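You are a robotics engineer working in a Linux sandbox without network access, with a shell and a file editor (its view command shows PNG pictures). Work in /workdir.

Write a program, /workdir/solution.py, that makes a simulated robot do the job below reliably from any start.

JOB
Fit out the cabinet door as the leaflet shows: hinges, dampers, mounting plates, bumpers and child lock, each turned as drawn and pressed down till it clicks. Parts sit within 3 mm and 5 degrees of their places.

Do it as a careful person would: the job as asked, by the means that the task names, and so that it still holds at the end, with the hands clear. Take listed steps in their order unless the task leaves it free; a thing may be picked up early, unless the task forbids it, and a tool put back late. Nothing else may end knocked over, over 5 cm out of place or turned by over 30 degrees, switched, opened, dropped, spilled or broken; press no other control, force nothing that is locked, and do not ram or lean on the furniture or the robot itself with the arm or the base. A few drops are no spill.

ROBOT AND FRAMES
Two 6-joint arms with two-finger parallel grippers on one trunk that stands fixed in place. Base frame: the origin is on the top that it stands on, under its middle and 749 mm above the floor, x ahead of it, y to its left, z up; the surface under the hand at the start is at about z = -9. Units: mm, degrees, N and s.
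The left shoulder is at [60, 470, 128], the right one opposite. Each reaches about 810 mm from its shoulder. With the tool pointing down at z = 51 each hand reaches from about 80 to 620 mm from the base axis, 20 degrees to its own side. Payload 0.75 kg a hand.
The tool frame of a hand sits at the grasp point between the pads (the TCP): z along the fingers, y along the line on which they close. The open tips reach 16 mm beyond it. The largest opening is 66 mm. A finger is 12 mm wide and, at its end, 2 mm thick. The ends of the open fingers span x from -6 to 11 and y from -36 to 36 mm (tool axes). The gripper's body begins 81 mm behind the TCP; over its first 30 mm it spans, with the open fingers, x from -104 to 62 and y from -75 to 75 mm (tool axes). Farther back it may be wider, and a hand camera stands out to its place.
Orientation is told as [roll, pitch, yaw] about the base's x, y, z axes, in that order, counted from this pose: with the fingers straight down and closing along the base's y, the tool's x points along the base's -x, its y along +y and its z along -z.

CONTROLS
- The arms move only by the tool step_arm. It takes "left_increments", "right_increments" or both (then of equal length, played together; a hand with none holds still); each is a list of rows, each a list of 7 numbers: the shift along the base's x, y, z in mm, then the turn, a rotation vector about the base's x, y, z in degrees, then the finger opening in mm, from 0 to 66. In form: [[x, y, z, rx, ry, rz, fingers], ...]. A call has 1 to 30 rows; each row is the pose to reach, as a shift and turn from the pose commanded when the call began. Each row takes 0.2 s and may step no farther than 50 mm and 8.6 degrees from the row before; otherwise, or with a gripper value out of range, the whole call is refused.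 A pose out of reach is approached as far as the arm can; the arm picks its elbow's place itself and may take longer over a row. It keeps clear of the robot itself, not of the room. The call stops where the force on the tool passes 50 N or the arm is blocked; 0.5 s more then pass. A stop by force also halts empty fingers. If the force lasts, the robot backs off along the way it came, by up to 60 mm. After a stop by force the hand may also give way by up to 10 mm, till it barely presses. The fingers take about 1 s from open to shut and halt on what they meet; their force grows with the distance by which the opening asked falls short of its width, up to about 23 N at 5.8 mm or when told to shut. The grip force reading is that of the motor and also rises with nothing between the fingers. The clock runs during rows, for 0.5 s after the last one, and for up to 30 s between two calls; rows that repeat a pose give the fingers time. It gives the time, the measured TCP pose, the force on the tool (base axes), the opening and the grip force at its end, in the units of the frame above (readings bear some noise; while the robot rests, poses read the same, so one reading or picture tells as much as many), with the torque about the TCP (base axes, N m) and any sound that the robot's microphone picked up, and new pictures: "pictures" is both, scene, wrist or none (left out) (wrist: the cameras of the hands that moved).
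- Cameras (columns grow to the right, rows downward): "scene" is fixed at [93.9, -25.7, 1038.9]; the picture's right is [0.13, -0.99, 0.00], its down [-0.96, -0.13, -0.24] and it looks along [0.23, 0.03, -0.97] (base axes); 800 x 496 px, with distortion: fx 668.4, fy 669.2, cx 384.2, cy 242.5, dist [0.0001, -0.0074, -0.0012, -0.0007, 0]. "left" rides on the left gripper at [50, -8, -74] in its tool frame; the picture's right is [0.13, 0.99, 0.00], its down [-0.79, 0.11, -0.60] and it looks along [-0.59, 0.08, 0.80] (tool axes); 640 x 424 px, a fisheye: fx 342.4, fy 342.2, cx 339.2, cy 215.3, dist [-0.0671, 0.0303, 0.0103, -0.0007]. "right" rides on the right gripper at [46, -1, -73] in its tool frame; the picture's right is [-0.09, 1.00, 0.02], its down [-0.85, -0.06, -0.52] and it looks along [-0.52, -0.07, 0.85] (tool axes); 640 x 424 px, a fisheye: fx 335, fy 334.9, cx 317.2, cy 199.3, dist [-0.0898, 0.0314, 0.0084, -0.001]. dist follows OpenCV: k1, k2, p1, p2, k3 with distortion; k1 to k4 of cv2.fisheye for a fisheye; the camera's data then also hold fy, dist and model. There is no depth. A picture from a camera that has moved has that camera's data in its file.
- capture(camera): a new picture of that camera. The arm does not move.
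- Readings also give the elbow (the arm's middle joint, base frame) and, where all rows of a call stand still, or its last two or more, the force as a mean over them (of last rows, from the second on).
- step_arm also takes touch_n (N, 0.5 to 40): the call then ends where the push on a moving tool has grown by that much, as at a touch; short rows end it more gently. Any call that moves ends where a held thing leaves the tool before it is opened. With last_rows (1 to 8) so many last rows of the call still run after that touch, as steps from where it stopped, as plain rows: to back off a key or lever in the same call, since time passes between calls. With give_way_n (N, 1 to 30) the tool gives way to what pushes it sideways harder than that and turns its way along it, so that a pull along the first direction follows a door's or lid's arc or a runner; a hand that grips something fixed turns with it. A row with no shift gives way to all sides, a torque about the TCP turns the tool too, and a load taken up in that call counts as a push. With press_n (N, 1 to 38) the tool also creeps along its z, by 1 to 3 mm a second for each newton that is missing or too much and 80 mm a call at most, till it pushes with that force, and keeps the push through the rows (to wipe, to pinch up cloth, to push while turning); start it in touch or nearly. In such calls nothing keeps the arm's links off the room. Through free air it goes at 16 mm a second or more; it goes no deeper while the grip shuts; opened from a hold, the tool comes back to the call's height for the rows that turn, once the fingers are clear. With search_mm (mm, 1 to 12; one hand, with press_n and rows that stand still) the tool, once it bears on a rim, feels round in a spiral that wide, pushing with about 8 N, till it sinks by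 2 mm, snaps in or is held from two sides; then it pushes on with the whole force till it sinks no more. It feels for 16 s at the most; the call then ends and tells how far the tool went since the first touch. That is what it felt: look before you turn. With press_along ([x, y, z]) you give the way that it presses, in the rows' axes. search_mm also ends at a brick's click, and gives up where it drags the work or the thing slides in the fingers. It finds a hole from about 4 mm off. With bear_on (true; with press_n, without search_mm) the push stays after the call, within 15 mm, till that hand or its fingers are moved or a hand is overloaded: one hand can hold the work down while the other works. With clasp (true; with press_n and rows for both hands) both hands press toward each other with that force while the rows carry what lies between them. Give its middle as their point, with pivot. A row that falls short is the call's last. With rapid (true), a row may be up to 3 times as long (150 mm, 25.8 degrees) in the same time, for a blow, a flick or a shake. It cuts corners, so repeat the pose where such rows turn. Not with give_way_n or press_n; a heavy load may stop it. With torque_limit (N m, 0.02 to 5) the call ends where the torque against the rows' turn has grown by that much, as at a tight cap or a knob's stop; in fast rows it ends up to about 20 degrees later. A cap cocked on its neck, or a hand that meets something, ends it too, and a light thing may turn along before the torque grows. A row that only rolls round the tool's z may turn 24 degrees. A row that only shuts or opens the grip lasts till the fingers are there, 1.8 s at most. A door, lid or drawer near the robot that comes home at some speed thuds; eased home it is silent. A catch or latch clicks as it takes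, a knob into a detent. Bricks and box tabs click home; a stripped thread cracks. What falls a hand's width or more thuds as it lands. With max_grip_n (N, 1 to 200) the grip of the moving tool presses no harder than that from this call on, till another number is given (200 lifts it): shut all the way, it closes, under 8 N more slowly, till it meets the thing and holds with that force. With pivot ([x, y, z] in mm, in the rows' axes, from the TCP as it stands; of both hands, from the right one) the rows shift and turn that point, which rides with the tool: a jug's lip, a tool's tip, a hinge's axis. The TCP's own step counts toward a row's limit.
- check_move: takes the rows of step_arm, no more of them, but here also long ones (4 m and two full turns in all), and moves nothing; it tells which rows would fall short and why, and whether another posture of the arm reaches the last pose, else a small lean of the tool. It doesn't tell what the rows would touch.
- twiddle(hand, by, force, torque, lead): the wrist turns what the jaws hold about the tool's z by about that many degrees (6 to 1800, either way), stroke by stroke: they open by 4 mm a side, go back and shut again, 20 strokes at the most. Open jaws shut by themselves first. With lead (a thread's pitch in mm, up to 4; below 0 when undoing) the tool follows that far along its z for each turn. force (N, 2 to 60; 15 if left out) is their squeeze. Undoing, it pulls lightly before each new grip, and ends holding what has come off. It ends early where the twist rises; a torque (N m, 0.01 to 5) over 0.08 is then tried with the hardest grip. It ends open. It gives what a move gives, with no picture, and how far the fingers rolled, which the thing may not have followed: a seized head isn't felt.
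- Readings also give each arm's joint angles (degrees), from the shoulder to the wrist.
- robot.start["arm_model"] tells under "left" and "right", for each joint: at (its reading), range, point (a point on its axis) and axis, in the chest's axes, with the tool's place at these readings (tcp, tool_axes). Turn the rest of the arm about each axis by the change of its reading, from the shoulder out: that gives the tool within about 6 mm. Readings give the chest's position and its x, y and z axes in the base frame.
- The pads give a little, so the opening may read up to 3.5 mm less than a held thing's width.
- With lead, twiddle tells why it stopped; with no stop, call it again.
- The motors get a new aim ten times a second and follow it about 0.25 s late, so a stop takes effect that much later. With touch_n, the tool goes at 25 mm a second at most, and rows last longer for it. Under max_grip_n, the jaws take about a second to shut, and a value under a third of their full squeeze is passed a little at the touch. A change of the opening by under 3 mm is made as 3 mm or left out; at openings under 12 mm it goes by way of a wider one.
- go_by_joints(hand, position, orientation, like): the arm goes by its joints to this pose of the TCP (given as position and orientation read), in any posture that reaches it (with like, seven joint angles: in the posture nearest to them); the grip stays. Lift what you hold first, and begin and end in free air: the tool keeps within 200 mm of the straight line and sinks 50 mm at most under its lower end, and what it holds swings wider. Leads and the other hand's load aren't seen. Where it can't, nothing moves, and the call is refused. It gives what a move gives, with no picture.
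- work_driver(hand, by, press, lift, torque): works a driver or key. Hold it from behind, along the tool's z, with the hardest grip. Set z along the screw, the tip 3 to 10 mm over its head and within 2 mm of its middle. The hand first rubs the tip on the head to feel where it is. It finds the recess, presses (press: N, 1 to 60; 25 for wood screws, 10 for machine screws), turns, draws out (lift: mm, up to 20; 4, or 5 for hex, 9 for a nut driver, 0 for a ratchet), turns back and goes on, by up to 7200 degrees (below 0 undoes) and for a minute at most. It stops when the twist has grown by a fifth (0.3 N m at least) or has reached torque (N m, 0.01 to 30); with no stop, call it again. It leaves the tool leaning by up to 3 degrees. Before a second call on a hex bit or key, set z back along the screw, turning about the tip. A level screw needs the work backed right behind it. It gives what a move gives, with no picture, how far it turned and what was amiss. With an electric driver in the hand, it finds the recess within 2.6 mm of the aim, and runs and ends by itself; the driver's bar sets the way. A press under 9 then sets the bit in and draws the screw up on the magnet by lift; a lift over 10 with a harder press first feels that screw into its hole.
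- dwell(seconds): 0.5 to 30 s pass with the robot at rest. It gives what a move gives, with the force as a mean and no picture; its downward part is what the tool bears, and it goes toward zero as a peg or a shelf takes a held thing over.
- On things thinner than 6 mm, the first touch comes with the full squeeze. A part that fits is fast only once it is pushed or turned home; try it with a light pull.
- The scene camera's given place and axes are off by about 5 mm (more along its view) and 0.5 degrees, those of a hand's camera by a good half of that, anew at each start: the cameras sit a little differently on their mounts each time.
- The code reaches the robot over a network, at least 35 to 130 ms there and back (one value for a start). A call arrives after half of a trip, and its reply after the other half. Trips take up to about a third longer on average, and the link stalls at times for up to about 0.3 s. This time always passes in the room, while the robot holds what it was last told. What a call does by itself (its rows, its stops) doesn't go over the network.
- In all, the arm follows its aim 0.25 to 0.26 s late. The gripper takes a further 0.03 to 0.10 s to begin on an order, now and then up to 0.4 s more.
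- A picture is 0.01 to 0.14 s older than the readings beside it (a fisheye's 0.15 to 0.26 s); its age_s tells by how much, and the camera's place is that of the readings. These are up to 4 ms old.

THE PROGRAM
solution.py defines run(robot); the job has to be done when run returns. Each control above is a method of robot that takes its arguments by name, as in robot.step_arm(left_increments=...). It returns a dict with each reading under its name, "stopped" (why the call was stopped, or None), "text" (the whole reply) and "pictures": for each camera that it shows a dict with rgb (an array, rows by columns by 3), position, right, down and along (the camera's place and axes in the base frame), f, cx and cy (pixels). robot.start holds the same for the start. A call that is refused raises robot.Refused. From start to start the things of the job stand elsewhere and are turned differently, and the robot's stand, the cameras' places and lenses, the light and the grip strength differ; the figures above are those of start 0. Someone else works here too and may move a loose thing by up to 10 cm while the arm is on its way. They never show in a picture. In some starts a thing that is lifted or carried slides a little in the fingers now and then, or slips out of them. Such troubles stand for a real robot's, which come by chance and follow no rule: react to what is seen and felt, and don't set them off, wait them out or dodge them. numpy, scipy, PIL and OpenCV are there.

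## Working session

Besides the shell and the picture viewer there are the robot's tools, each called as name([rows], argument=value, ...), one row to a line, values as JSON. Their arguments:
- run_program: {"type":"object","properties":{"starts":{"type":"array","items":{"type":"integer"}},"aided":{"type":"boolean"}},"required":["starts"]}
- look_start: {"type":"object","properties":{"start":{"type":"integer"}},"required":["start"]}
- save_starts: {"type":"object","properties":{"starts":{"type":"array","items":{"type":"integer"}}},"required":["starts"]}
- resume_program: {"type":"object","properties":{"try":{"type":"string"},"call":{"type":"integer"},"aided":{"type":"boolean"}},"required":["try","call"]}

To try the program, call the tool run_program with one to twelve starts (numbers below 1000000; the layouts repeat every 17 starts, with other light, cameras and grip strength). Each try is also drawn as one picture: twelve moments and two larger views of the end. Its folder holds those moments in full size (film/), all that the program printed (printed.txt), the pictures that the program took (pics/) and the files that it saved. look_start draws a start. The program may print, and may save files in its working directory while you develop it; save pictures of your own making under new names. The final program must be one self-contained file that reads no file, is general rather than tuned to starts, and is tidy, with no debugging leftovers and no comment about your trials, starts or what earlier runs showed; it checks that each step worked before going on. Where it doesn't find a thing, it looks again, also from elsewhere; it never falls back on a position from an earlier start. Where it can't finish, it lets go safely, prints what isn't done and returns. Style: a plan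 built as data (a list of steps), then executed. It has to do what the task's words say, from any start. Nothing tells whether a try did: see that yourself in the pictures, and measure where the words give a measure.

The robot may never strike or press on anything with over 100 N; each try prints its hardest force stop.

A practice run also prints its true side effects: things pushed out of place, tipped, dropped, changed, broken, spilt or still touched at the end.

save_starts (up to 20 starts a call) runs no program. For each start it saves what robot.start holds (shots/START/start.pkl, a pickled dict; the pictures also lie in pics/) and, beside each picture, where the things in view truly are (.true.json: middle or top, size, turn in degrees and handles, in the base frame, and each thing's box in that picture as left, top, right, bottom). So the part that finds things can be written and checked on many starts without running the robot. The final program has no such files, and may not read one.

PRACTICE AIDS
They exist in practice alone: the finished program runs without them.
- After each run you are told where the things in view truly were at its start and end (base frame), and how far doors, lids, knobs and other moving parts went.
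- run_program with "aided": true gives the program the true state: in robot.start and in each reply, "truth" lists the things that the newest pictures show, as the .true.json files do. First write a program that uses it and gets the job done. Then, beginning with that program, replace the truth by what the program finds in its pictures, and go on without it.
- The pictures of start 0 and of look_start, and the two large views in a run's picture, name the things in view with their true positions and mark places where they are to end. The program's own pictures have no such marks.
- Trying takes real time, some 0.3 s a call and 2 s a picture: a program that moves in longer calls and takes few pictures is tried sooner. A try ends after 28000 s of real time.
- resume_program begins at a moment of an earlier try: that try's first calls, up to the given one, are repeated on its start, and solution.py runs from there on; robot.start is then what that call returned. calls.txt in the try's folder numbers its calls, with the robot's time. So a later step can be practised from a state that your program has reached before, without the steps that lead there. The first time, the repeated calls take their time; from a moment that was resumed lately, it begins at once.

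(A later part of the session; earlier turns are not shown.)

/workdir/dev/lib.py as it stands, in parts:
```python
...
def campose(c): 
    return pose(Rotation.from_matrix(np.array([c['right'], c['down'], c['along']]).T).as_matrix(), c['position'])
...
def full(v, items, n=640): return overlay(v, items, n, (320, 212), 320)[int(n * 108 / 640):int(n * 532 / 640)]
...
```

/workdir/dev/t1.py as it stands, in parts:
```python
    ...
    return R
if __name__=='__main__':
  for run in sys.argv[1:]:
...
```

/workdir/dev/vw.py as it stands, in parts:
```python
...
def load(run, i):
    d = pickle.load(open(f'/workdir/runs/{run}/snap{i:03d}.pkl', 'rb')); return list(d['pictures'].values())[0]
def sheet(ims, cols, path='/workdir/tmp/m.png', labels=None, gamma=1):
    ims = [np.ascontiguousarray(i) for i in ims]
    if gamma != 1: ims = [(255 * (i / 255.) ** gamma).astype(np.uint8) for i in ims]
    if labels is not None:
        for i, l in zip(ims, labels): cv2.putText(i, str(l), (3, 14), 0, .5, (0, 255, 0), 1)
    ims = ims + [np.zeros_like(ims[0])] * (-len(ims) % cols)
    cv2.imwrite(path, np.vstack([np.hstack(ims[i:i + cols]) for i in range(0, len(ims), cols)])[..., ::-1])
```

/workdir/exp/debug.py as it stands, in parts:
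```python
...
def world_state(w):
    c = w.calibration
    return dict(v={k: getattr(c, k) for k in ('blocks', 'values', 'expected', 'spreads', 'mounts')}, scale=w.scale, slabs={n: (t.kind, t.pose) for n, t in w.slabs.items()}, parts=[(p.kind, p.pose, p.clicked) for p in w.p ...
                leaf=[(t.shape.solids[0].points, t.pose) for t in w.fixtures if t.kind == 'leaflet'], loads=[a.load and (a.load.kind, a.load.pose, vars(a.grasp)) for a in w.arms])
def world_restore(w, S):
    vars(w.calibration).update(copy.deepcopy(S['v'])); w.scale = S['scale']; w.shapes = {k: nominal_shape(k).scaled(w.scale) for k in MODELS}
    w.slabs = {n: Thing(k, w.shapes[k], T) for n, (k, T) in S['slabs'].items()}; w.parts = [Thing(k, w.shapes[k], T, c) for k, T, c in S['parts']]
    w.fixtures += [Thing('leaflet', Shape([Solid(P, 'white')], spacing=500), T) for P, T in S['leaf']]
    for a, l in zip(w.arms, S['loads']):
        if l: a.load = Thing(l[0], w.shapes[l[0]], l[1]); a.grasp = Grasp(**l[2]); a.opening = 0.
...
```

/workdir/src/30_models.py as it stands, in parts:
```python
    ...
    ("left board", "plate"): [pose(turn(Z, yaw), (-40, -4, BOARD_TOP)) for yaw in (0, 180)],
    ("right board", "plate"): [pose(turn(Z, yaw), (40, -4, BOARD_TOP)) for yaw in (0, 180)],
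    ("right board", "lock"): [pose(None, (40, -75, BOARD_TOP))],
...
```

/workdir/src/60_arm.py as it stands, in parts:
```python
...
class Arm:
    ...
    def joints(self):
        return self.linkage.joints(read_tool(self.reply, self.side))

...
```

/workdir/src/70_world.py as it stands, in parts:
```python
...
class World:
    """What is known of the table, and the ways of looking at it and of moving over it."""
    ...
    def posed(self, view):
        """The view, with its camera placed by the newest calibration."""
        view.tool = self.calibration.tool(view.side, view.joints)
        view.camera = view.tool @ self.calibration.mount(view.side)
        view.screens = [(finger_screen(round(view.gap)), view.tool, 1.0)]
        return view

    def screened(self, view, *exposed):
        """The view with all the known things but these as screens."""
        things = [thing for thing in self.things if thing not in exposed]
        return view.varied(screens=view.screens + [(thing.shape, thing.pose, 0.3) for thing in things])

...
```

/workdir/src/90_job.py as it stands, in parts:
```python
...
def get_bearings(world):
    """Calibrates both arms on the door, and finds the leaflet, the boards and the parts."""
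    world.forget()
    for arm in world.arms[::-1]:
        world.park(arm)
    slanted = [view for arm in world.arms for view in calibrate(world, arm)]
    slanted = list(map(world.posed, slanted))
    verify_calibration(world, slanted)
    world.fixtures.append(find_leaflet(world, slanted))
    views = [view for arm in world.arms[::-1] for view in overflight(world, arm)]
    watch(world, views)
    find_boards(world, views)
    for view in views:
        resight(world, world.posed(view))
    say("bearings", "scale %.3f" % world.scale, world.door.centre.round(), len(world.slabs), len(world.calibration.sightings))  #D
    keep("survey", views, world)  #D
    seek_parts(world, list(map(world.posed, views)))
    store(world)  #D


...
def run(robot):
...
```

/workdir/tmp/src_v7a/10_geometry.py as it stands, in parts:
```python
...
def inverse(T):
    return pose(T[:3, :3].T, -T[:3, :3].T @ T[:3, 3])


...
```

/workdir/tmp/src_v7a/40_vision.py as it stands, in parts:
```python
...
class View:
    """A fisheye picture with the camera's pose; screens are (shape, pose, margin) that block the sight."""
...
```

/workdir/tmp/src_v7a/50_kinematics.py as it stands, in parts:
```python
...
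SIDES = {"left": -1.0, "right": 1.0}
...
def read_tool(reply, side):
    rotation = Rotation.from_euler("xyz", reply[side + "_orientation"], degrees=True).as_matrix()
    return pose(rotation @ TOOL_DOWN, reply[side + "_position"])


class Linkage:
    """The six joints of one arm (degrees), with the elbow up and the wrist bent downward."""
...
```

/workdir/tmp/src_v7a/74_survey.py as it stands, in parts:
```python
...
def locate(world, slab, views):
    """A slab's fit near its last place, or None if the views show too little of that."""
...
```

```bash
cd /workdir && cat src/60_arm.py src/84_handling.py
```

```text
# ---------------------------------------------------------------- moving an arm

class Trouble(Exception):
    """A step did not go as planned."""


class Arm:
    """One arm, moved by its true pose; its soft joints are led by their sag and friction."""

    GAINS = np.radians([43, 265, 227, 78, 37, 10.4]) * 1000      # N mm per degree

    def __init__(self, robot, side):
        self.robot, self.side, self.calibration = robot, side, None
        self.linkage = Linkage(side)
        self.reply = robot.start
        self.aim = self.goal = read_tool(robot.start, side)
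        self.opening = 66.0
        self.load, self.grasp = None, None
        self.halted, self.clicks, self.pops = False, 0, []
        self.adrift = False     # the commanded pose may differ a little from the aim
        self.ways = np.ones(6)
        self.learnt = {1: np.zeros(6), -1: np.zeros(6)}

    @property
    def joints(self):
        return self.linkage.joints(read_tool(self.reply, self.side))

    @property
    def tool(self):
        return self.pose_at(self.joints)

    @property
    def gap(self):
        return self.reply[self.side + "_finger_gap"]

    @property
    def force(self):
        return np.array(self.reply[self.side + "_wrist_force"])

    @property
    def fell_short(self):
        return "out of reach" in self.reply["text"]

    def solve(self, T):
        return self.calibration.joints(self.side, T)

    def pose_at(self, q):
        return self.calibration.tool(self.side, q)

    def raised(self, q, height):
        """The posture with the tool that much higher, drawn in where the arm is too short for it."""
        T = shifted(self.linkage.tool(q), height * Z)
        return np.clip(self.linkage.joints(T, self.linkage.SPAN), self.linkage.LOW, self.linkage.HIGH)

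    def anchor(self):
        """Makes the commanded pose known, by commanding one outright just above the present one."""
        self.aim = self.goal = self.linkage.tool(self.raised(self.joints, 12))
        orientation = Rotation.from_matrix(self.aim[:3, :3] @ TOOL_DOWN).as_euler("xyz", degrees=True)
        self.reply = self.robot.go_by_joints(hand=self.side, position=self.aim[:3, 3].tolist(),
                                             orientation=orientation.tolist(),
                                             like=self.reply[self.side + "_joint angles"])
        self.halted = self.adrift = False

    def free(self):
        """Forgets the learnt lead after a halt, lifts the tool clear, as nearly as that can be done, and anchors it."""
        self.settle()
        self.aim, self.learnt = read_tool(self.reply, self.side), {way: np.zeros(6) for way in self.learnt}
        with contextlib.suppress(Trouble):
            self.follow([self.raised(self.joints, height) for height in (15, 30, 45)], 10)
        self.anchor()

    def halt(self, reason):
        """Gives up a move, after which the commanded pose is no longer known."""
        self.halted = True
        raise Trouble(f"the {self.side} arm stopped: {reason}")

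    def check_arrival(self, mm):
        note("m%.0f" % apart(self.goal, read_tool(self.reply, self.side))[0]) if apart(self.goal, read_tool(self.reply, self.side))[0] > 0.6 * mm else 0  #D
        if np.greater(apart(self.goal, read_tool(self.reply, self.side)), (mm, 5)).any():
            self.halt("it does not get where it should")

    def take(self, reply):
        """Takes over a call's readings; counts the clicks of parts going home and notes where one came out."""
        self.reply = reply
        heard = " ".join(line for line in reply["text"].splitlines() if line.startswith("heard"))
        self.clicks += "snap" in heard
        self.pops += [apply(self.tool, TIP)] * ("pop" in heard)

    def settle(self):
        """Lets the arm's swinging die down."""
        for _ in range(5):
            before = self.tool
            self.take(self.robot.dwell(seconds=0.5))
            if apart(before, self.tool)[0] < 0.6:
                return

    def lead(self, q, ways):
        """Degrees by which each joint's command has to lead it while it moves that way."""
        T, points, axes = self.linkage.chain(q)
        weights = [(1, 8, points[1:3].mean(0)), (2, 10, points[2:4].mean(0)), (4, 8, apply(T, -110 * Z))]
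        load = sum((np.arange(6) <= last) * weight * (np.cross(centre - points, -Z) * axes).sum(1) / 1000
                   for last, weight, centre in weights)
        sag = load * [0, 0.145, 0.145, 0.65, 0.55, 0]
        friction = abs(load) * [0, 0.065, 0.05, 0, 0, 0] + [0.24, 0.2, 0.17, 0.06, 0.08, 0.2]
        return ways * friction - sag + np.where(ways > 0, self.learnt[1], self.learnt[-1])

    def send(self, aims):
        """Commands a row for each of these joint aims."""
        for first in range(0, len(aims), 25):
            batch = [self.linkage.tool(q) for q in aims[first:first + 25]]
            rows = [np.r_[T[:3, 3] - self.aim[:3, 3], np.degrees(rotvec(T[:3, :3] @ self.aim[:3, :3].T)),
                          self.opening].tolist() for T in batch]
            try:
                self.take(self.robot.step_arm(**{self.side + "_increments": rows}))
            except self.robot.Refused as refusal:
                self.halt(refusal)
            self.aim = batch[-1]
            if self.reply["stopped"]:
                self.halt(self.reply["stopped"])
            if self.fell_short:
                note("<short>")  #D
                self.aim, self.adrift = self.linkage.tool(self.joints + self.lead(self.joints, self.ways)), True

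    def between(self, start, end, mm=40, degrees=7):
        """Evenly spaced postures after start, up to end, in steps that a row may take."""
        for count in itertools.count(1):
            steps = np.linspace(start, np.clip(end, self.linkage.LOW - 6, self.linkage.HIGH + 6), count + 1)
            poses = [self.linkage.tool(q) for q in steps]
            if all(np.less(apart(a, b), (mm, degrees)).all() for a, b in zip(poses, poses[1:])):
                return list(steps[1:])

    def follow(self, postures, mm=40, learn=False):
        """Moves through these postures; what it misses the last one by can improve the lead."""
        aims, before = [self.linkage.joints(self.aim)], self.joints
        for q in postures:
            moving = abs(q - before) > 0.03
            self.ways = np.where(moving, np.sign(q - before), self.ways)
            aims += self.between(aims[-1], q + self.lead(q, self.ways), mm)
            before = q
        self.goal = self.linkage.tool(before)
        self.send(aims[1:] + aims[-1:] * learn)
        trace(self, aims, before, learn)  #D
        self.check_arrival(10 if learn else 30)
        if learn and not self.fell_short:
            for way, learnt in self.learnt.items():
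                learnt += (moving & (self.ways == way)) * 0.4 * np.clip(before - self.joints, -0.4, 0.4)

    def slide(self, T, mm=12):
        """Moves the tool along a straight line."""
        start, step = self.tool, offset_of(T, self.tool)
        count = 1 + int(np.linalg.norm(step[:3]) / mm)
        self.follow([self.solve(nudged(start, step * (i + 1) / count)) for i in range(count)], 25)

    def creep(self, tools):
        """Moves through poses a few millimetres apart, getting more exact with each."""
        for T in tools:
            self.follow([self.solve(T)], 10, learn=True)

    def push(self, T, force=0.0, point=TIP):
        """Comes down to a pose, where a point of the tool is to push down with that force."""
        q = self.solve(T)
        rate = self.solve(shifted(T, -Z)) - q
        self.ways = np.where(abs(rate) > 0.02, np.sign(rate), self.ways)
        strain = np.degrees(-force * self.linkage.jacobian(q, point)[2]) / self.GAINS
        self.send(self.between(self.linkage.joints(self.aim), q + self.lead(q, self.ways) + strain, 3))

    def grip(self, opening):
        self.opening = float(np.clip(opening, 0, 66))
        self.send([self.linkage.joints(self.aim)] * 3)


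# ---------------------------------------------------------------- taking, setting down and pressing parts

def check_grip(arm):
    if arm.gap < max(arm.grasp.width * (0.5 if arm.grasp.rough else 0.9) - 2.5, 1.5):
        kind, arm.load = arm.load.kind, None
        raise Trouble(f"the {kind} has slipped out of the {arm.side} hand")


def fit_load(arm, view):
    """The load's fit as it was held, turned or shifted across the line of sight, or else slid down."""
    shape, T = arm.load.shape, view.tool @ arm.load.pose
    sight = unit(TIP - apply(inverse(view.tool), view.eye))
    across, down = unit(np.cross(Y, sight)), unit(view.tool[2, 1] * view.tool[:3, 1] - Z)
    pinch = inverse(arm.load.pose) @ pose(np.c_[across, np.cross(sight, across), sight], TIP)
    play, turns = (1, 8) if arm.grasp.rough else (0.5, (0.7, 5, 1))
    fits = [fit_shape(shape, T, [view], stiffness(0.03, 0.1, pinch), (2,))]
    for degrees, mm in itertools.product((0, -10, 10), (0, -3.5, 3.5)):
        guess = T @ pinch @ pose(turn(Y, degrees), mm * X) @ inverse(pinch)
        fits.append(fit_shape(shape, guess, [view], stiffness((3, play, 0.1), turns, pinch), (8, 5, 3, 2)))
    if fits[0].score < max(0.5, 0.8 * max(fit.score for fit in fits)):
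        slack = stiffness((3, play, 3), turns, pinch)
        for drop, mm in itertools.product(np.arange(0, 0.7 * shape.radius, 4), (0, -3.5, 3.5)):
            guess = shifted(T, drop * down + mm * view.tool[:3, :3] @ across)
            fits.append(fit_shape(shape, guess, [view], slack, (12, 8, 5, 3, 2)))
    note("still %.2f/%d" % (fits[0].score, fits[0].merit))  #D
    return max(fits, key=lambda fit: fit.merit + 2 * (fit is fits[0]) - sum(apart(fit.pose @ pinch, T @ pinch)) / 3)


def check_load(world, arm, view):
    """Checks that the load is still there and, if it shows well enough, how it sits between the fingers."""
    check_grip(arm)
    load, bare = arm.load, view.varied(screens=view.screens[:1])
    view = bare.varied(screens=bare.screens + [(part.shape, part.pose, 1.5) for part in world.parts])
    whole, shown = (Trace(load.shape, view.tool @ load.pose, each, 0).weights.sum() for each in (bare, view))
    if shown < max(23, 0.85 * whole):
        say("load hidden", round(shown), round(whole))  #D
        return
    fit, tip = fit_load(arm, view), pose(None, TIP)
    slip = apart(inverse(fit.pose) @ view.tool @ tip, inverse(load.pose) @ tip)
    say("load", "%.2f/%d" % (fit.score, fit.merit), degs(offset_of(inverse(fit.pose) @ view.tool @ tip, inverse(load.pose) @ tip)) if sum(slip) > .3 else "", "gap", arm.gap)  #D
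    keep("load", [view], world, kind=load.kind, pose=fit.pose, before=view.tool @ load.pose)  #D
    if fit.merit > 0:
        load.pose = inverse(view.tool) @ fit.pose
        if np.greater(slip, (4, 6)).any():
            raise Trouble(f"the {load.kind} has slid in the fingers")
    elif not arm.grasp.rough and fit.evidence < 0:
        arm.grasp.rough = True
        raise Trouble(f"the {load.kind} sits askew in the fingers")


def approach(world, arm, aim):
    """Brings the tool to the pose that aim() gives, checking from above and from there that all is as it was."""
    for height in (world.CRUISE, 0):
        q = world.aloft(arm, arm.solve(aim()), height)
        if not height or arm.pose_at(q)[2, 3] > aim()[2, 3] + 15:
            world.travel(arm, q)
            view = world.look(arm)
            watch(world, [view])
            if arm.load:
                check_load(world, arm, view)
    return view


def withdraw(arm, opening):
    arm.grip(opening)
    arm.slide(backed(arm.tool, RETREAT), 8)


def doubt(world, part):
    """Notes that a part was not as expected; every second time, it has to be found anew."""
    world.searched.append((part.centre, True))
    if len(world.searches(part.centre)) % 2 == 0:
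        world.parts.remove(part)


def pick(world, hold, part):
    """Takes a part and lifts it clear; for one that hardly stands out, the fingertips go right down to the face."""
    arm, grasp = hold.arm, hold.grasp
    arm.opening, part.pose = hold.opening, hold.place.pose
    view = approach(world, arm, lambda: backed(part.pose @ grasp.pose, RETREAT))
    upright = pose(part.pose[:3, :3].T, part.shape.centre)
    fit = fit_shape(part.shape, part.pose, [world.screened(view, part)], stiffness((0.5, 0.5, 0.05), (0.3, 0.3, 1), upright), (5, 3, 2))
    say("pick", "%.2f/%d" % (fit.score, fit.merit), degs(offset_of(fit.pose @ upright, part.pose @ upright)))  #D
    keep("pick", [view], world, kind=part.kind, pose=fit.pose)  #D
    if fit.merit < -4:
        doubt(world, part)
        raise Trouble(f"the {part.kind} has been moved")
    if fit.merit > 3:
        part.pose = fit.pose
    arm.creep(backed(part.pose @ grasp.pose, distance) for distance in (26, 21, 16, 11, 7, 3.5, 0))
    tips = apply(part.pose @ grasp.pose, hand_cloud(round(hold.opening))[:20, :3])
    if grasp.rough and (height := (tips[:, 2] - world.floor(tips)).min()) < 4:
        for depth in (height / 2, height + 1):
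            arm.push(shifted(part.pose @ grasp.pose, -depth * Z), 1)
    say("  at", degs(offset_of(arm.tool @ pose(None, TIP), part.pose @ grasp.pose @ pose(None, TIP))), arm.force)  #D
    arm.grip(0)
    say("  shut", degs(offset_of(arm.tool @ pose(None, TIP), part.pose @ grasp.pose @ pose(None, TIP))), arm.force, "gap %.1f/%.1f" % (arm.gap, grasp.width))  #D
    if not 1.5 < arm.gap < grasp.width + 3:
        doubt(world, part)
        withdraw(arm, hold.opening)
        raise Trouble(f"the fingers missed the {part.kind}")
    world.parts.remove(part)
    miss = offset_of(arm.tool, part.pose @ grasp.pose) * [1, 0, 1, 0, 1, 0]
    arm.load = Thing(part.kind, part.shape, inverse(nudged(grasp.pose, miss)))
    arm.grasp = replace(grasp, width=arm.gap + 1, rough=grasp.rough or not -4 < arm.gap - grasp.width < 1.2)
    arm.slide(shifted(arm.tool, 35 * Z), 5)


def load_offset(arm, goal):
    return (arm.tool @ arm.load.pose - goal)[:3, 3]


def over(arm, goal, height):
    """The tool's pose with the load that high over a goal."""
    return shifted(goal, height * Z) @ inverse(arm.load.pose)


def beside(arm, goal):
    """The load's pose next to a goal in a hole."""
    return goal @ pose(None, HANDLING[arm.load.kind].aside)


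def touch_down(arm, goal, heights):
    """Lowers the load through these heights over a goal till something bears it; returns the height that it has then."""
    for height in heights:
        arm.push(over(arm, goal, height))
        if load_offset(arm, goal)[2] > height + 2.8:
            break
    return load_offset(arm, goal)[2]


def gauge(world, arm, mouth, depth):
    """Touches the load down beside its hole, which tells how far along the line of sight it sits, unless it slides in."""
    rim = beside(arm, mouth)
    arm.creep(over(arm, rim, height) for height in (14, 10, 7, 4))
    height = touch_down(arm, rim, (1.5, -0.5, -2.5, -4.5))
    if height < -1.7:
        height = 0 if np.linalg.norm(load_offset(arm, mouth)[:2]) < 2 else touch_down(arm, rim, (-6.5, -8.5))
    touch = arm.tool
    sight = unit(mouth[:3, 3] - depth * Z - apply(touch, world.calibration.mount(arm.side)[:3, 3]))
    say("  gauge", load_offset(arm, rim), "sight %.2f" % sight[2], arm.force)  #D
    arm.slide(shifted(touch, 10 * Z))
    if abs(height) > 2:
        check_load(world, arm, world.look(arm))
        height = (touch @ arm.load.pose - rim)[2, 3]
    if abs(height) > 7:
        arm.grasp.rough = True
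        raise Trouble(f"the {arm.load.kind} does not meet the rim of its hole")
    arm.load.pose = shifted(arm.load.pose, -height * (sight / min(sight[2], -0.5) * LEVEL + Z) @ touch[:3, :3])
    arm.slide(over(arm, mouth, 10), 3)


def drive(arm, goal, depth):
    """Pushes the load, which has entered its hole, as far as it goes gently; returns whether that is far enough.

    It bears slightly towards -y, because a plate's channel is open on the other side."""
    force, clicks, offset, relief = 0, arm.clicks, load_offset(arm, goal), np.zeros(3)
    while force < np.interp(offset[2], (4, 12, 20), (11, 7.5, 4)) and arm.clicks == clicks and offset[2] > 2.2:
        height = max(offset[2] - min(depth / 5, 5), 1)
        bearing = -0.03 * (depth - height) * goal[:3, 1]
        arm.push(over(arm, shifted(goal, bearing + relief), height), force, arm.load.pose[:3, 3])
        before, offset = offset, load_offset(arm, goal) - bearing
        force += 3.5 * (before[2] - offset[2] < 1)
        note("%d:%.1f(%.1f,%.1f)" % (force, offset[2], *(offset @ goal[:3, :2])))  #D
        if np.linalg.norm(offset[:2]) > 3.5:
            break
        if np.linalg.norm(offset[:2]) > 1:
            relief = np.clip(relief - 0.5 * offset * LEVEL, -2.5, 2.5)
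    return arm.clicks > clicks or -2.5 < offset[2] < 2.5 + min(depth / 4, 4) and np.linalg.norm(offset[:2]) < 3


def insert(world, arm, goal, depth):
    """Taps the load down wherever its hole is likeliest to be, until it goes in."""
    mouth, clicks = shifted(goal, depth * Z), arm.clicks
    offsets = np.array([(x, y, 0) for x in np.arange(-4, 4.1, 0.25) for y in np.arange(-4, 4.1, 0.25)])
    odds = (1 + (offsets ** 2).sum(1) / 2) ** -2.5

    def catch(offset):
        return 0.9 * np.exp(-(np.linalg.norm((offsets - offset)[:, :2], axis=1) / 0.85) ** 4)

    gauge(world, arm, mouth, depth)
    for tap in range(1, 13):
        offset = max(offsets, key=lambda offset: odds @ catch(offset))
        aim = shifted(mouth, offset)
        arm.creep(over(arm, aim, height) for height in (7.5, 5, 3, 1.2))
        height = touch_down(arm, aim, (-1.5, -4.5))
        odds *= 1 - catch(load_offset(arm, mouth))
        say("  tap", offset[:2], load_offset(arm, mouth), degs(offset_of(arm.tool @ arm.load.pose, mouth))[3:], arm.force)  #D
        sunk = height < -1.2
        if arm.clicks > clicks or sunk and drive(arm, shifted(goal, (offset + load_offset(arm, goal) * LEVEL) / 2), depth):
            return
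        arm.slide(shifted(arm.tool, (10 + 6 * sunk - load_offset(arm, mouth)[2]) * Z), 6)
        check_grip(arm)
        if sunk or tap % 4 == 0:
            check_load(world, arm, world.look(arm))
    raise Trouble(f"the {arm.load.kind} does not go in")


def set_down(world, hold):
    """Puts the load in its place and lets go of it."""
    arm, place, clicks = hold.arm, hold.place, hold.arm.clicks
    goal = place.tracker()
    approach(world, arm, lambda: over(arm, beside(arm, goal()) if place.depth else goal(), place.depth + 18))
    if place.depth:
        insert(world, arm, goal(), place.depth)
    else:
        arm.creep(over(arm, goal(), height) for height in (13, 9, 5))
        touch_down(arm, goal(), np.arange(2, -40, -2))
    say("  down", load_offset(arm, goal()), arm.force, "clicks", arm.clicks - clicks)  #D
    arm.push(arm.tool)
    part, arm.load = replace(arm.load, pose=arm.tool @ arm.load.pose), None
    world.parts.append(part)
    try:
        withdraw(arm, hold.opening)
    finally:
        if place.final and arm.clicks > clicks:
            part.pose, part.clicked = goal(), True


def press(world, hold, part):
    """Presses a part down with the shut fingertips, ever harder, till it clicks or proves to be home already."""
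    arm, seat, clicks = hold.arm, hold.place.tracker(), hold.arm.clicks
    arm.opening = 0.0
    approach(world, arm, lambda: shifted(seat(), 25 * Z) @ hold.grasp.pose)
    home, proud = seat() @ hold.grasp.pose, np.clip(part.pose[2, 3] - seat()[2, 3], 1, None)
    arm.creep(shifted(home, (proud + height) * Z) for height in (15, 11, 7, 4, 1.5))
    part.presses += 1
    landing, relief = arm.tool[:3, 3], np.zeros(3)
    for force in range(2, 64, 4):
        arm.push(shifted(home, relief + proud * Z), force)
        proud = min(proud, arm.tool[2, 3] - home[2, 3])
        landing = arm.tool[:3, 3] if force < 8 else landing
        relief += np.clip(landing - arm.tool[:3, 3], -1.5, 1.5) * LEVEL
        note("%d:%.1f" % (force, arm.tool[2, 3] - home[2, 3]) + "(%.1f,%.1f)" % tuple((arm.tool[:3, 3] - landing)[:2]) * int(force > 20))  #D
        if arm.clicks > clicks or proud < -3 or np.linalg.norm(arm.force) > 42:
            break
    say("press", arm.side, "tilt %d" % angle(home[:3, 2], -Z), (arm.tool - home)[:3, 3], arm.force, "clicks", arm.clicks - clicks)  #D
    arm.push(shifted(home, max(proud, 0) * Z))
    try:
        arm.slide(shifted(home, 25 * Z), 8)
    finally:
        if arm.clicks > clicks or part.presses > 1 and -1.5 < proud < 0.4 * (part.presses - 1):
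            part.pose, part.clicked = seat(), True
    if not part.clicked:
        raise Trouble(f"the {part.kind} does not click")
```

```bash
cd /workdir && cat dev/j1.py; cat dev/off.py; cat dev/lib.py | head -80; ls runs/046_start381 | head; ls runs/046_start381/pics | grep png | tr '\n' ' ' | cut -c1-3000
```

```text
import sys, json, glob, os, numpy as np
sys.path.insert(0,'/workdir')
from solution import *
np.set_printoptions(precision=1, suppress=True, linewidth=200)
run=sys.argv[1]; a,b=int(sys.argv[2]),int(sys.argv[3])
def cam(f):
    j=json.load(open(f)); R=Rotation.from_matrix(np.array([j[k] for k in ('right','down','along')]).T).as_matrix(); return pose(R,j['position'])
num=lambda f:int(os.path.basename(f).split('_')[0])
fs=[f for f in sorted(glob.glob(f'/workdir/runs/{run}/pics/*.json'), key=num) if num(f)>0]
import pickle
st=pickle.load(open(f'/workdir/shots/{run.split("start")[1]}/start.pkl','rb'))
br={s:inverse(read_tool(st,s))@cam(f'/workdir/runs/{run}/pics/000_{s}.json') for s in SIDES}
calls=[l.split() for l in open(f'/workdir/runs/{run}/calls.txt')]
print(len(fs), sum(c[3]=='capture' for c in calls))
i=0; t0=0; pend=[]
for c in calls:
    n,t=int(c[0]),float(c[1])
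    if c[3]=='capture':
        f=fs[i]; i+=1; side=f.split('_')[-1][:-5]; T=cam(f)@inverse(br[side])
        if a<=n<=b: print('    ',' '.join(pend)); print(n,'pic',num(f),side,T[:3,3],Linkage(side).joints(T),'tilt %.0f'%angle(T[:3,2],-Z))
        pend=[]
    else: pend.append('%s%.1f'%(c[3][0].upper(),t-t0))
    t0=t
from lib import *
exec(open('/workdir/exp/common.py').read())
np.set_printoptions(precision=2, suppress=True, linewidth=170)
class Fake: pass
def replay_world(D):
    r=Fake(); r.start=D['start']; w=World(r); w.travel=lambda *a,**k:None
    return w
def replay_cal(D):
    w=replay_world(D); V={}
    for a in w.arms:
        it=iter(D['cal'][a.side]); w.look=lambda arm:w.posed(unpack(next(it)))
        V[a.side]=calibrate(w,a)
    return w,V
def report(w,D):
    c=w.calibration; E=np.array([c._error(x)@x.information@c._error(x) for x in c.sightings]); t=[t for t in D['truth'] if 'bored' in t['name']][0]
    print(E.round().astype(int),'scale %.4f/%.4f'%(c['scale'][0],sum(t['size'][:2])/530),'table',c['table'],t['foot_top_z'][0],c[w.name_of(w.door)]-(t['centre'][:2]+[t['yaw']]))
FILES={int(f.split('start')[1].split('/')[0]):f for f in sorted(glob.glob('/workdir/runs/01[234]_start*/data.pkl'))}
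def load(st):
    D=pickle.load(open(FILES[st],'rb')); w=replay_world(D); cal_restore(w,pickle.load(open(f"/workdir/tmp/cal_{start_key(D['start'])}.pkl",'rb'))[0])
    td=[t for t in D['truth'] if 'bored' in t['name']][0]; w.fix=w.door.pose@inverse(pose(turn(Z,td['yaw']),td['centre'][:2]+[td['foot_top_z'][0]]))
    V={h:[w.posed(unpack(d)) for d in D['over'][h]] for h in SIDES}
    return D,w,V
def load2(st):
    D=pickle.load(open(FILES[st],'rb')); w=replay_world(D); S,LP,LS=pickle.load(open(f"/workdir/tmp/cal2_{st}.pkl",'rb')); cal_restore(w,S)
    w.fixtures.append(Thing('leaflet',Shape([Solid(LS,'white')],spacing=500),LP))
    td=[t for t in D['truth'] if 'bored' in t['name']][0]
    A=[np.array(td['centre'][:2])]; B=[w.door.pose[:2,3]]
    for t in D['truth']:
        if 'board' in t['name']: A.append(np.array(t['centre'][:2])); B.append(min((s.pose[:2,3] for s in w.slabs.values()),key=lambda p:np.linalg.norm(p-A[-1])))
    A=np.array(A)@[1,1j];B=np.array(B)@[1,1j]; r=((B-B.mean())*(A-A.mean()).conj()).sum(); r/=abs(r); d=B.mean()-r*A.mean()
    w.fix=pose(turn(Z,np.degrees(np.angle(r))),(d.real,d.imag,w.table-td['foot_top_z'][0]))
    return D,w,[w.posed(unpack(d)) for h in SIDES for d in D['over'][h]]
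def layout(st):
    L=pickle.load(open('/workdir/tmp/layouts.pkl','rb'))[st]; w=replay_world(L); cal_restore(w,L['S'])
    w.fixtures.append(Thing('leaflet',Shape([Solid(L['LS'],'white')],spacing=500),L['LP']))
    w.parts=[Thing(k,w.shapes[k],T) for k,T in L['parts']]
    return w
import glob, pickle, json, time, sys
for _f in sorted(glob.glob('/workdir/src/*.py')) + ['/workdir/exp/debug.py']:
    exec(compile(open(_f).read(), _f, 'exec'))
from vw import sheet
np.set_printoptions(precision=2, suppress=True, linewidth=170)
def snap(run, i): return pickle.load(open(f'/workdir/runs/{run}/snap{i:03d}.pkl', 'rb'))
def campose(c): 
    return pose(Rotation.from_matrix(np.array([c['right'], c['down'], c['along']]).T).as_matrix(), c['position'])
def ortho(v, T, x, y, res=2):
    U, V = np.meshgrid(np.arange(x[0], x[1], 1 / res), np.arange(y[1], y[0], -1 / res))
    uv = v.project(apply(T, np.stack([U, V, 0 * U], -1))).astype(np.float32)
    return cv2.remap(v.rgb, uv, None, cv2.INTER_CUBIC)
def overlay(v, items, n=400, around=None, half=None, gamma=.7):
    P = []
    for sh, T in items:
        idx, pts, c = sh.outline(apply(inverse(T), v.eye)); W = apply(T, pts); P.append(v.project(W[v.sees(W)]))
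    if around is None:
        A = v.project(apply(items[0][1], items[0][0].corners))
        around = (A.min(0) + A.max(0)) / 2; half = half or (A.max(0) - A.min(0)).max() * .62
    k = n / (2 * half); M = np.array([[k, 0, n / 2 - k * around[0]], [0, k, n / 2 - k * around[1]]])
    im = cv2.warpAffine(v.rgb, M, (n, n), flags=cv2.INTER_CUBIC); im = (255 * (im / 255.) ** gamma).astype(np.uint8)
    for p, col in zip(P, [(0, 255, 0), (0, 200, 255), (255, 255, 0), (255, 0, 255)] * 9):
        for q in p @ M[:, :2].T + M[:, 2]: cv2.circle(im, tuple(int(a) for a in (q * 16).round()), 8, col, -1, cv2.LINE_AA, 4)
    return im
def full(v, items, n=640): return overlay(v, items, n, (320, 212), 320)[int(n * 108 / 640):int(n * 532 / 640)]
def toolpose(st, h): return pose(Rotation.from_euler('xyz', st[h + '_orientation'], degrees=True).as_matrix() @ np.diag([-1., 1, -1]), st[h + '_position'])
def grid(im, x, y, res, step=10):
    for a in range(int(np.ceil(x[0] / step)) * step, x[1], step): cv2.line(im, (int((a - x[0]) * res), 0), (int((a - x[0]) * res), 9999), (0, 255, 0) if a == 0 else (90, 140, 90), 1)
    for a in range(int(np.ceil(y[0] / step)) * step, y[1], step): cv2.line(im, (0, int((y[1] - a) * res)), (9999, int((y[1] - a) * res)), (0, 255, 0) if a == 0 else (90, 140, 90), 1)
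    return im
calls.txt
film
film.png
pics
printed.txt
solution.py
000_left.png 000_right.png 000_scene.png 008_left.png 012_left.png 015_left.png 019_left.png 023_left.png 027_left.png 031_left.png 034_left.png 041_right.png 045_right.png 048_right.png 052_right.png 056_right.png 059_right.png 063_right.png 068_right.png 072_right.png 075_right.png 079_right.png 082_right.png 086_right.png 089_right.png 093_right.png 096_right.png 1000_left.png 1003_left.png 1007_left.png 1010_left.png 1013_left.png 1016_left.png 1019_left.png 101_right.png 1022_left.png 1025_left.png 1028_left.png 1034_right.png 1037_right.png 1040_right.png 1043_right.png 1046_right.png 1049_right.png 104_right.png 1052_right.png 1055_right.png 1059_right.png 1062_right.png 1065_right.png 1068_right.png 1071_right.png 1074_right.png 1077_right.png 1080_right.png 1087_left.png 108_right.png 1090_left.png 1093_left.png 1096_left.png 1102_right.png 1105_right.png 1108_right.png 1111_right.png 1117_left.png 111_right.png 1120_left.png 1123_left.png 1128_left.png 1132_left.png 1135_left.png 1138_left.png 1141_left.png 1144_left.png 1147_left.png 114_right.png 1150_left.png 1153_left.png 1156_left.png 1159_left.png 1162_left.png 1166_left.png 1169_left.png 1172_left.png 1175_left.png 1180_right.png 1183_right.png 1186_right.png 1189_right.png 118_right.png 1193_right.png 1196_right.png 1199_right.png 1203_right.png 1206_right.png 1209_right.png 1213_right.png 1216_right.png 1219_right.png 121_right.png 1222_right.png 1229_left.png 1232_left.png 1236_left.png 1239_left.png 1243_left.png 1246_left.png 1249_left.png 124_right.png 1253_left.png 1256_left.png 1259_left.png 1262_left.png 1265_left.png 1269_left.png 1272_left.png 1275_left.png 1278_left.png 1281_left.png 1284_left.png 1287_left.png 1290_left.png 1295_right.png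 1298_right.png 1301_right.png 1304_right.png 1307_right.png 130_left.png 1310_right.png 1313_right.png 1316_right.png 1320_right.png 1323_right.png 1326_right.png 1329_right.png 1334_right.png 1337_right.png 1340_right.png 1343_right.png 1348_left.png 134_left.png 1351_left.png 1354_left.png 1357_left.png 1360_left.png 1363_left.png 1366_left.png 1369_left.png 1372_left.png 1375_left.png 1378_left.png 137_left.png 1381_left.png 1385_left.png 1388_left.png 1391_left.png 1394_left.png 1397_left.png 1400_left.png 1403_left.png 1406_left.png 140_left.png 1412_right.png 1415_right.png 1418_right.png 1421_right.png 1424_right.png 1427_right.png 1430_right.png 1433_right.png 1437_right.png 1440_right.png 1443_right.png 1446_right.png 144_left.png 1450_right.png 1453_right.png 1456_right.png 1459_right.png 1463_right.png 1466_right.png 1469_right.png 1472_right.png 147_left.png 1480_left.png 1483_left.png 1486_left.png 1490_left.png 1494_left.png 1497_left.png 1500_left.png 1503_left.png 1506_left.png 1509_left.png 150_left.png 1513_left.png 1516_left.png 1519_left.png 1522_left.png 1525_left.png 1529_left.png 1532_left.png 1535_left.png 1538_left.png 1543_right.png 1546_right.png 154_left.png 1550_right.png 1553_right.png 1558_right.png 15
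```

```bash
cd /workdir && cat runs/046_start381/pics/346_left.json; sed -n 1,5p runs/046_start381/calls.txt; awk '$4=="capture"{print $1}' runs/046_start381/calls.txt | head -80 | tr '\n' ' '; ls runs/046_start381/pics | grep png | sort -n | head -90 | tr '\n' ' '; cat exp/debug.py
```

```text
{"position": [438.8, 228.0, 189.7], "right": [0.1767, -0.888, 0.4243], "down": [-0.9591, -0.0585, 0.2771], "along": [-0.2212, -0.4559, -0.862], "f": 345.0, "cx": 335.0, "cy": 216.1, "fy": 344.8, "dist": [-0.0646, 0.0248, 0.0053, -0.0007], "model": "fisheye", "age_s": 0.21}1 2.9 s step_arm
2 7.1 s step_arm
3 7.9 s go_by_joints
4 11.6 s step_arm
5 12.7 s dwell
6 9 12 15 18 22 25 28 33 36 39 42 45 48 51 55 58 61 64 67 70 73 76 79 83 86 89 92 95 98 101 104 109 112 115 118 121 124 127 130 134 137 140 143 146 149 152 155 160 163 166 170 174 177 180 183 189 192 195 198 204 208 211 214 218 221 232 236 239 252 255 258 261 265 277 280 284 308 311 315 000_left.png 000_right.png 000_scene.png 008_left.png 012_left.png 015_left.png 019_left.png 023_left.png 027_left.png 031_left.png 034_left.png 041_right.png 045_right.png 048_right.png 052_right.png 056_right.png 059_right.png 063_right.png 068_right.png 072_right.png 075_right.png 079_right.png 082_right.png 086_right.png 089_right.png 093_right.png 096_right.png 101_right.png 104_right.png 108_right.png 111_right.png 114_right.png 118_right.png 121_right.png 124_right.png 130_left.png 134_left.png 137_left.png 140_left.png 144_left.png 147_left.png 150_left.png 154_left.png 158_left.png 161_left.png 165_left.png 168_left.png 171_left.png 174_left.png 178_left.png 181_left.png 187_left.png 190_left.png 194_left.png 198_left.png 202_left.png 206_left.png 209_left.png 212_left.png 219_right.png 222_right.png 226_right.png 229_right.png 236_left.png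 240_left.png 243_left.png 246_left.png 251_left.png 254_left.png 265_left.png 270_left.png 273_left.png 287_left.png 290_left.png 293_left.png 296_left.png 301_left.png 313_left.png 316_left.png 321_left.png 346_left.png 349_left.png 353_left.png 356_left.png 360_left.png 363_left.png 366_left.png 369_left.png 373_left.png 376_left.png 

import pickle, time, os
np.set_printoptions(precision=1, suppress=True, linewidth=200)
DBG = dict(n=0, notes=[], k=0, robot=None, world=None)
DROP = os.path.exists('/workdir/tmp/DROP'); STOPS = os.path.exists('/workdir/tmp/STOPS'); RNG = np.random.default_rng()
class Spy:
    def __init__(s, robot):
        s.r = robot; s.start = s.last = robot.start; s.Refused = robot.Refused; s.n = 0; s.truth = []
    def __getattr__(s, k):
        def f(**kw):
            if k == 'step_arm' and DROP and DBG['world']:
                (key, rows), = kw.items(); arm = [a for a in DBG['world'].arms if a.side in key][0]
                if arm.load and not arm.halted and len(rows) >= 10 and np.linalg.norm(rows[-1][:2]) > 80 and DBG.setdefault('drops', []).count(arm.load.kind) < 1 and RNG.random() < .45:
                    DBG['drops'].append(arm.load.kind); n = RNG.integers(4, len(rows) - 1)
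                    s.r.step_arm(**{key: rows[:n - 1] + [r[:6] + [min(arm.gap + 14, 66)] for r in rows[n - 1:n + 2]]})
                    s.last = r = s.r.step_arm(**{key: [[0] * 7] * 3}); s.n += 2
                    return {**r, 'stopped': 'TEST DROP'}
            if k == 'step_arm' and STOPS and DBG['world'] and DBG['world'].surveys:
                (key, rows), = kw.items(); arm = [a for a in DBG['world'].arms if a.side in key][0]
                if not arm.halted and len(rows) >= 10 and DBG.setdefault('stops', 0) < 7 and RNG.random() < .05:
                    DBG['stops'] += 1; kw['touch_n'] = 0.5; note('<touch_n>')
            r = getattr(s.r, k)(**kw); s.n += 1
            if 't' in r: s.last = r
            if r.get('truth'): s.truth = r['truth']
            for l in r['text'].splitlines():
                if l.startswith('heard'): note('<' + l + '>')
            return r
        return f
def spy(robot):
    DBG['robot'] = Spy(robot); return DBG['robot']
def note(s): DBG['notes'].append(s)
def say(*a):
    r = DBG['robot']
    print('%4d %4d' % (r.last['t'], r.n) if r else '', *a, '{' + ' '.join(DBG['notes']) + '}' if DBG['notes'] else '', flush=True, file=LOG() if r else None); DBG['notes'].clear()
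    DBG['n'] += a[0] == 'TROUBLE'
    if r and (r.last['t'] > (6500 if DROP or STOPS else 4200) or DBG['n'] > (24 if DROP or STOPS else 11)): print('ABORT', flush=True); os._exit(0)
@functools.cache
def LOG(): return open('log.txt', 'w')
def troubled(e):
    import traceback
    say('TROUBLE', e if isinstance(e, Trouble) else traceback.format_exc())
def degs(o): return np.r_[o[:3], np.degrees(o[3:])]
def show(h):
    T = h.place.pose @ h.grasp.pose
    return '%s t%d%s o%.0f c%.1f' % ('SEAT' if h.place.final else 'HOLDER' if h.place.depth else '(%d,%d)up%s' % (*h.place.pose[:2, 3], ''.join('%+d' % round(x) for x in h.place.pose[2, :3])), angle(T[:3, 2], -Z), '^' if T[2, 0] > .1 else 'v' if T[2, 0] < -.1 else '', (h.opening - h.grasp.width) / 2, h.cost)
def describe(M):
    return ' | '.join('%s%.0f %s > %s' % (b.arm.side[0].upper() + '~' * b.grasp.rough, b.grasp.width, '' if a is None else show(a) if i == 0 else show(a).split(' ', 1)[1], show(b)) for i, (a, b) in enumerate(M))
def pack(v):
    return dict(png=cv2.imencode('.jpg', v.rgb, [cv2.IMWRITE_JPEG_QUALITY, 97, cv2.IMWRITE_JPEG_SAMPLING_FACTOR, 0x111111])[1], f=v.focal[0], fy=v.focal[1], cx=v.middle[0], cy=v.middle[1], dist=v.distortion[3::-1], side=v.side, joints=v.joints, gap=v.gap)
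def world_state(w):
    c = w.calibration
    return dict(v={k: getattr(c, k) for k in ('blocks', 'values', 'expected', 'spreads', 'mounts')}, scale=w.scale, slabs={n: (t.kind, t.pose) for n, t in w.slabs.items()}, parts=[(p.kind, p.pose, p.clicked) for p in w.parts],
                leaf=[(t.shape.solids[0].points, t.pose) for t in w.fixtures if t.kind == 'leaflet'], loads=[a.load and (a.load.kind, a.load.pose, vars(a.grasp)) for a in w.arms])
def world_restore(w, S):
    vars(w.calibration).update(copy.deepcopy(S['v'])); w.scale = S['scale']; w.shapes = {k: nominal_shape(k).scaled(w.scale) for k in MODELS}
    w.slabs = {n: Thing(k, w.shapes[k], T) for n, (k, T) in S['slabs'].items()}; w.parts = [Thing(k, w.shapes[k], T, c) for k, T, c in S['parts']]
    w.fixtures += [Thing('leaflet', Shape([Solid(P, 'white')], spacing=500), T) for P, T in S['leaf']]
    for a, l in zip(w.arms, S['loads']):
        if l: a.load = Thing(l[0], w.shapes[l[0]], l[1]); a.grasp = Grasp(**l[2]); a.opening = 0.
def keep(tag, views, world, **kw):
    r = DBG['robot']
    if not r: return
    DBG['world'] = world = world or DBG['world']
    start = {**r.start, 'pictures': {k: {**p, 'rgb': None} for k, p in r.start['pictures'].items()}}
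    pickle.dump(dict(views=[pack(v) for v in views], world=world_state(world), truth=r.truth, start=start, **kw), open('k%04d_%s.pkl' % (r.n, tag), 'wb'))
def start_key(start): return '/workdir/tmp/world_%d_%d_%d.pkl' % (start['left_position'][0] * 10, start['right_position'][2] * 10, start['pictures']['left']['f'] * 10)
def restore(w):
    DBG['world'] = w
    if not os.path.exists('/workdir/tmp/USE_CACHE') or not os.path.exists(start_key(w.robot.start)): return False
    world_restore(w, pickle.load(open(start_key(w.robot.start), 'rb')))
    for a in w.arms[::-1]: w.park(a)
    return True
def store(w):
    try: pickle.dump(world_state(w), open(start_key(w.robot.start), 'wb'))
    except OSError: pickle.dump(world_state(w), open(os.path.basename(start_key(w.robot.start)), 'wb'))
@functools.cache
def TRACE(): return open('trace.txt', 'w')
def trace(arm, aims, goal, learn):
    r = DBG['robot']
    if not r: return
    A = np.array(aims); f = lambda v: ' '.join('%.2f' % x for x in v)
    odd = [l for l in arm.reply['text'].splitlines() if l.split(':')[0].split('_')[0] not in ('t', 'left', 'right', 'chest position', 'chest axes')]
    print(r.n, arm.side, int(learn), len(aims), f(goal), f(arm.joints), f(aims[-1]), f(arm.ways), f(arm.learnt[1]), f(arm.learnt[-1]), f(A.min(0)), f(A.max(0)), '#', *odd, file=TRACE(), flush=True)
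```

```bash
cd /workdir && cat > dev/rp.py <<'EOF'
"""replay get_bearings on a final-build run's own pictures: w, V = replay('046_start381')"""
from lib import *
import os
def replay(run):
    num=lambda f:int(os.path.basename(f).split('_')[0])
    st=pickle.load(open(f'/workdir/shots/{run.split("start")[1]}/start.pkl','rb'))
    cam=lambda f:campose(json.load(open(f)))
    br={s:inverse(read_tool(st,s))@cam(f'/workdir/runs/{run}/pics/000_{s}.json') for s in SIDES}
    fs={num(f):f for f in sorted(glob.glob(f'/workdir/runs/{run}/pics/*.json'), key=num) if num(f)>0}
    def view(n,gap=65.9):
        f=fs[n]; side=f.split('_')[-1][:-5]; p=json.load(open(f)); p['rgb']=cv2.imread(f[:-5]+'.png')[...,::-1].copy()
        return View(p,side,Linkage(side).joints(cam(f)@inverse(br[side])),gap)
    class Fake: pass
    r=Fake(); r.start=st; w=World(r); w.travel=lambda *a,**k:None
    cache=f'/workdir/tmp/rp_{run}.pkl'
    if os.path.exists(cache): world_restore(w,pickle.load(open(cache,'rb')))
    else:
        it=iter(fs); w.look=lambda arm:w.posed(view(next(it)))
        G=get_bearings.__globals__; keepers=G['seek_parts'],G['store']; G['seek_parts']=G['store']=lambda *a:None
        get_bearings(w); G['seek_parts'],G['store']=keepers
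        pickle.dump(world_state(w),open(cache,'wb'))
    return w, lambda n,gap=65.9:w.posed(view(n,gap)), list(fs)
if __name__=='__main__':
    w,V,N=replay('046_start381')
    views=[V(n) for n in (346,349,353,356)]
    for s in w.slabs.values():
        f=locate(w,s,views); print(s.kind,s.centre,f and (f.score,f.support,f.merit))
    s=[s for s in w.slabs.values() if s.kind=='right board'][0]
    sheet([full(w.screened(v,s),[(s.shape,s.pose)]) for v in views],2)
EOF
export OMP_NUM_THREADS=1 OPENBLAS_NUM_THREADS=1; cat dev/vw.py | head -30; cd dev && time python rp.py
```

```text
import numpy as np, cv2, pickle
def proj(c, P):
    A = np.array([c['right'], c['down'], c['along']]); X = (np.asarray(P, float) - c['position']) @ A.T
    r = np.hypot(X[..., 0], X[..., 1]); th = np.arctan2(r, X[..., 2]); k = c['dist']; t2 = th * th
    s = th * (1 + t2 * (k[0] + t2 * (k[1] + t2 * (k[2] + t2 * k[3])))) / np.maximum(r, 1e-9)
    return np.stack([c['cx'] + c['f'] * s * X[..., 0], c['cy'] + c['fy'] * s * X[..., 1]], -1)
def crop(c, target, half, n=300):
    d = np.array(target, float) - c['position']; D = np.linalg.norm(d); d /= D
    r = np.cross(d, [0, 0, 1.]); r /= np.linalg.norm(r); dn = np.cross(d, r)
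    g = np.linspace(-half, half, n); U, V = np.meshgrid(g, g)
    uv = proj(c, np.array(target) + U[..., None] * r + V[..., None] * dn).astype(np.float32)
    return cv2.remap(c['rgb'], uv[..., 0], uv[..., 1], cv2.INTER_CUBIC)
def load(run, i):
    d = pickle.load(open(f'/workdir/runs/{run}/snap{i:03d}.pkl', 'rb')); return list(d['pictures'].values())[0]
def sheet(ims, cols, path='/workdir/tmp/m.png', labels=None, gamma=1):
    ims = [np.ascontiguousarray(i) for i in ims]
    if gamma != 1: ims = [(255 * (i / 255.) ** gamma).astype(np.uint8) for i in ims]
    if labels is not None:
        for i, l in zip(ims, labels): cv2.putText(i, str(l), (3, 14), 0, .5, (0, 255, 0), 1)
    ims = ims + [np.zeros_like(ims[0])] * (-len(ims) % cols)
    cv2.imwrite(path, np.vstack([np.hstack(ims[i:i + cols]) for i in range(0, len(ims), cols)])[..., ::-1])
 verify 0.92 0.87 0.87 0.89 0.79 0.90 0.90 0.91 
 verify 0.86 0.86 0.87 0.79 0.82 0.85 0.86 0.84 
 bearings scale 1.066 [347.  50.   2.] 3 66 {d 0.84/906 0.2}
door [347.04  49.85   2.05] (np.float64(0.6740409749894404), np.float64(698.9639413052906), np.float64(336.3725348712319))
left board [311.54 308.29  10.05] (np.float64(0.7105979648329267), np.float64(165.61119102906778), np.float64(84.3905706096834))
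right board [ 378.   -230.47   10.05] (np.float64(0.25203959067247433), np.float64(15.171430217533693), np.float64(-5.546690715249213))
real	0m32.776s
user	0m32.323s
sys	0m0.414s
```

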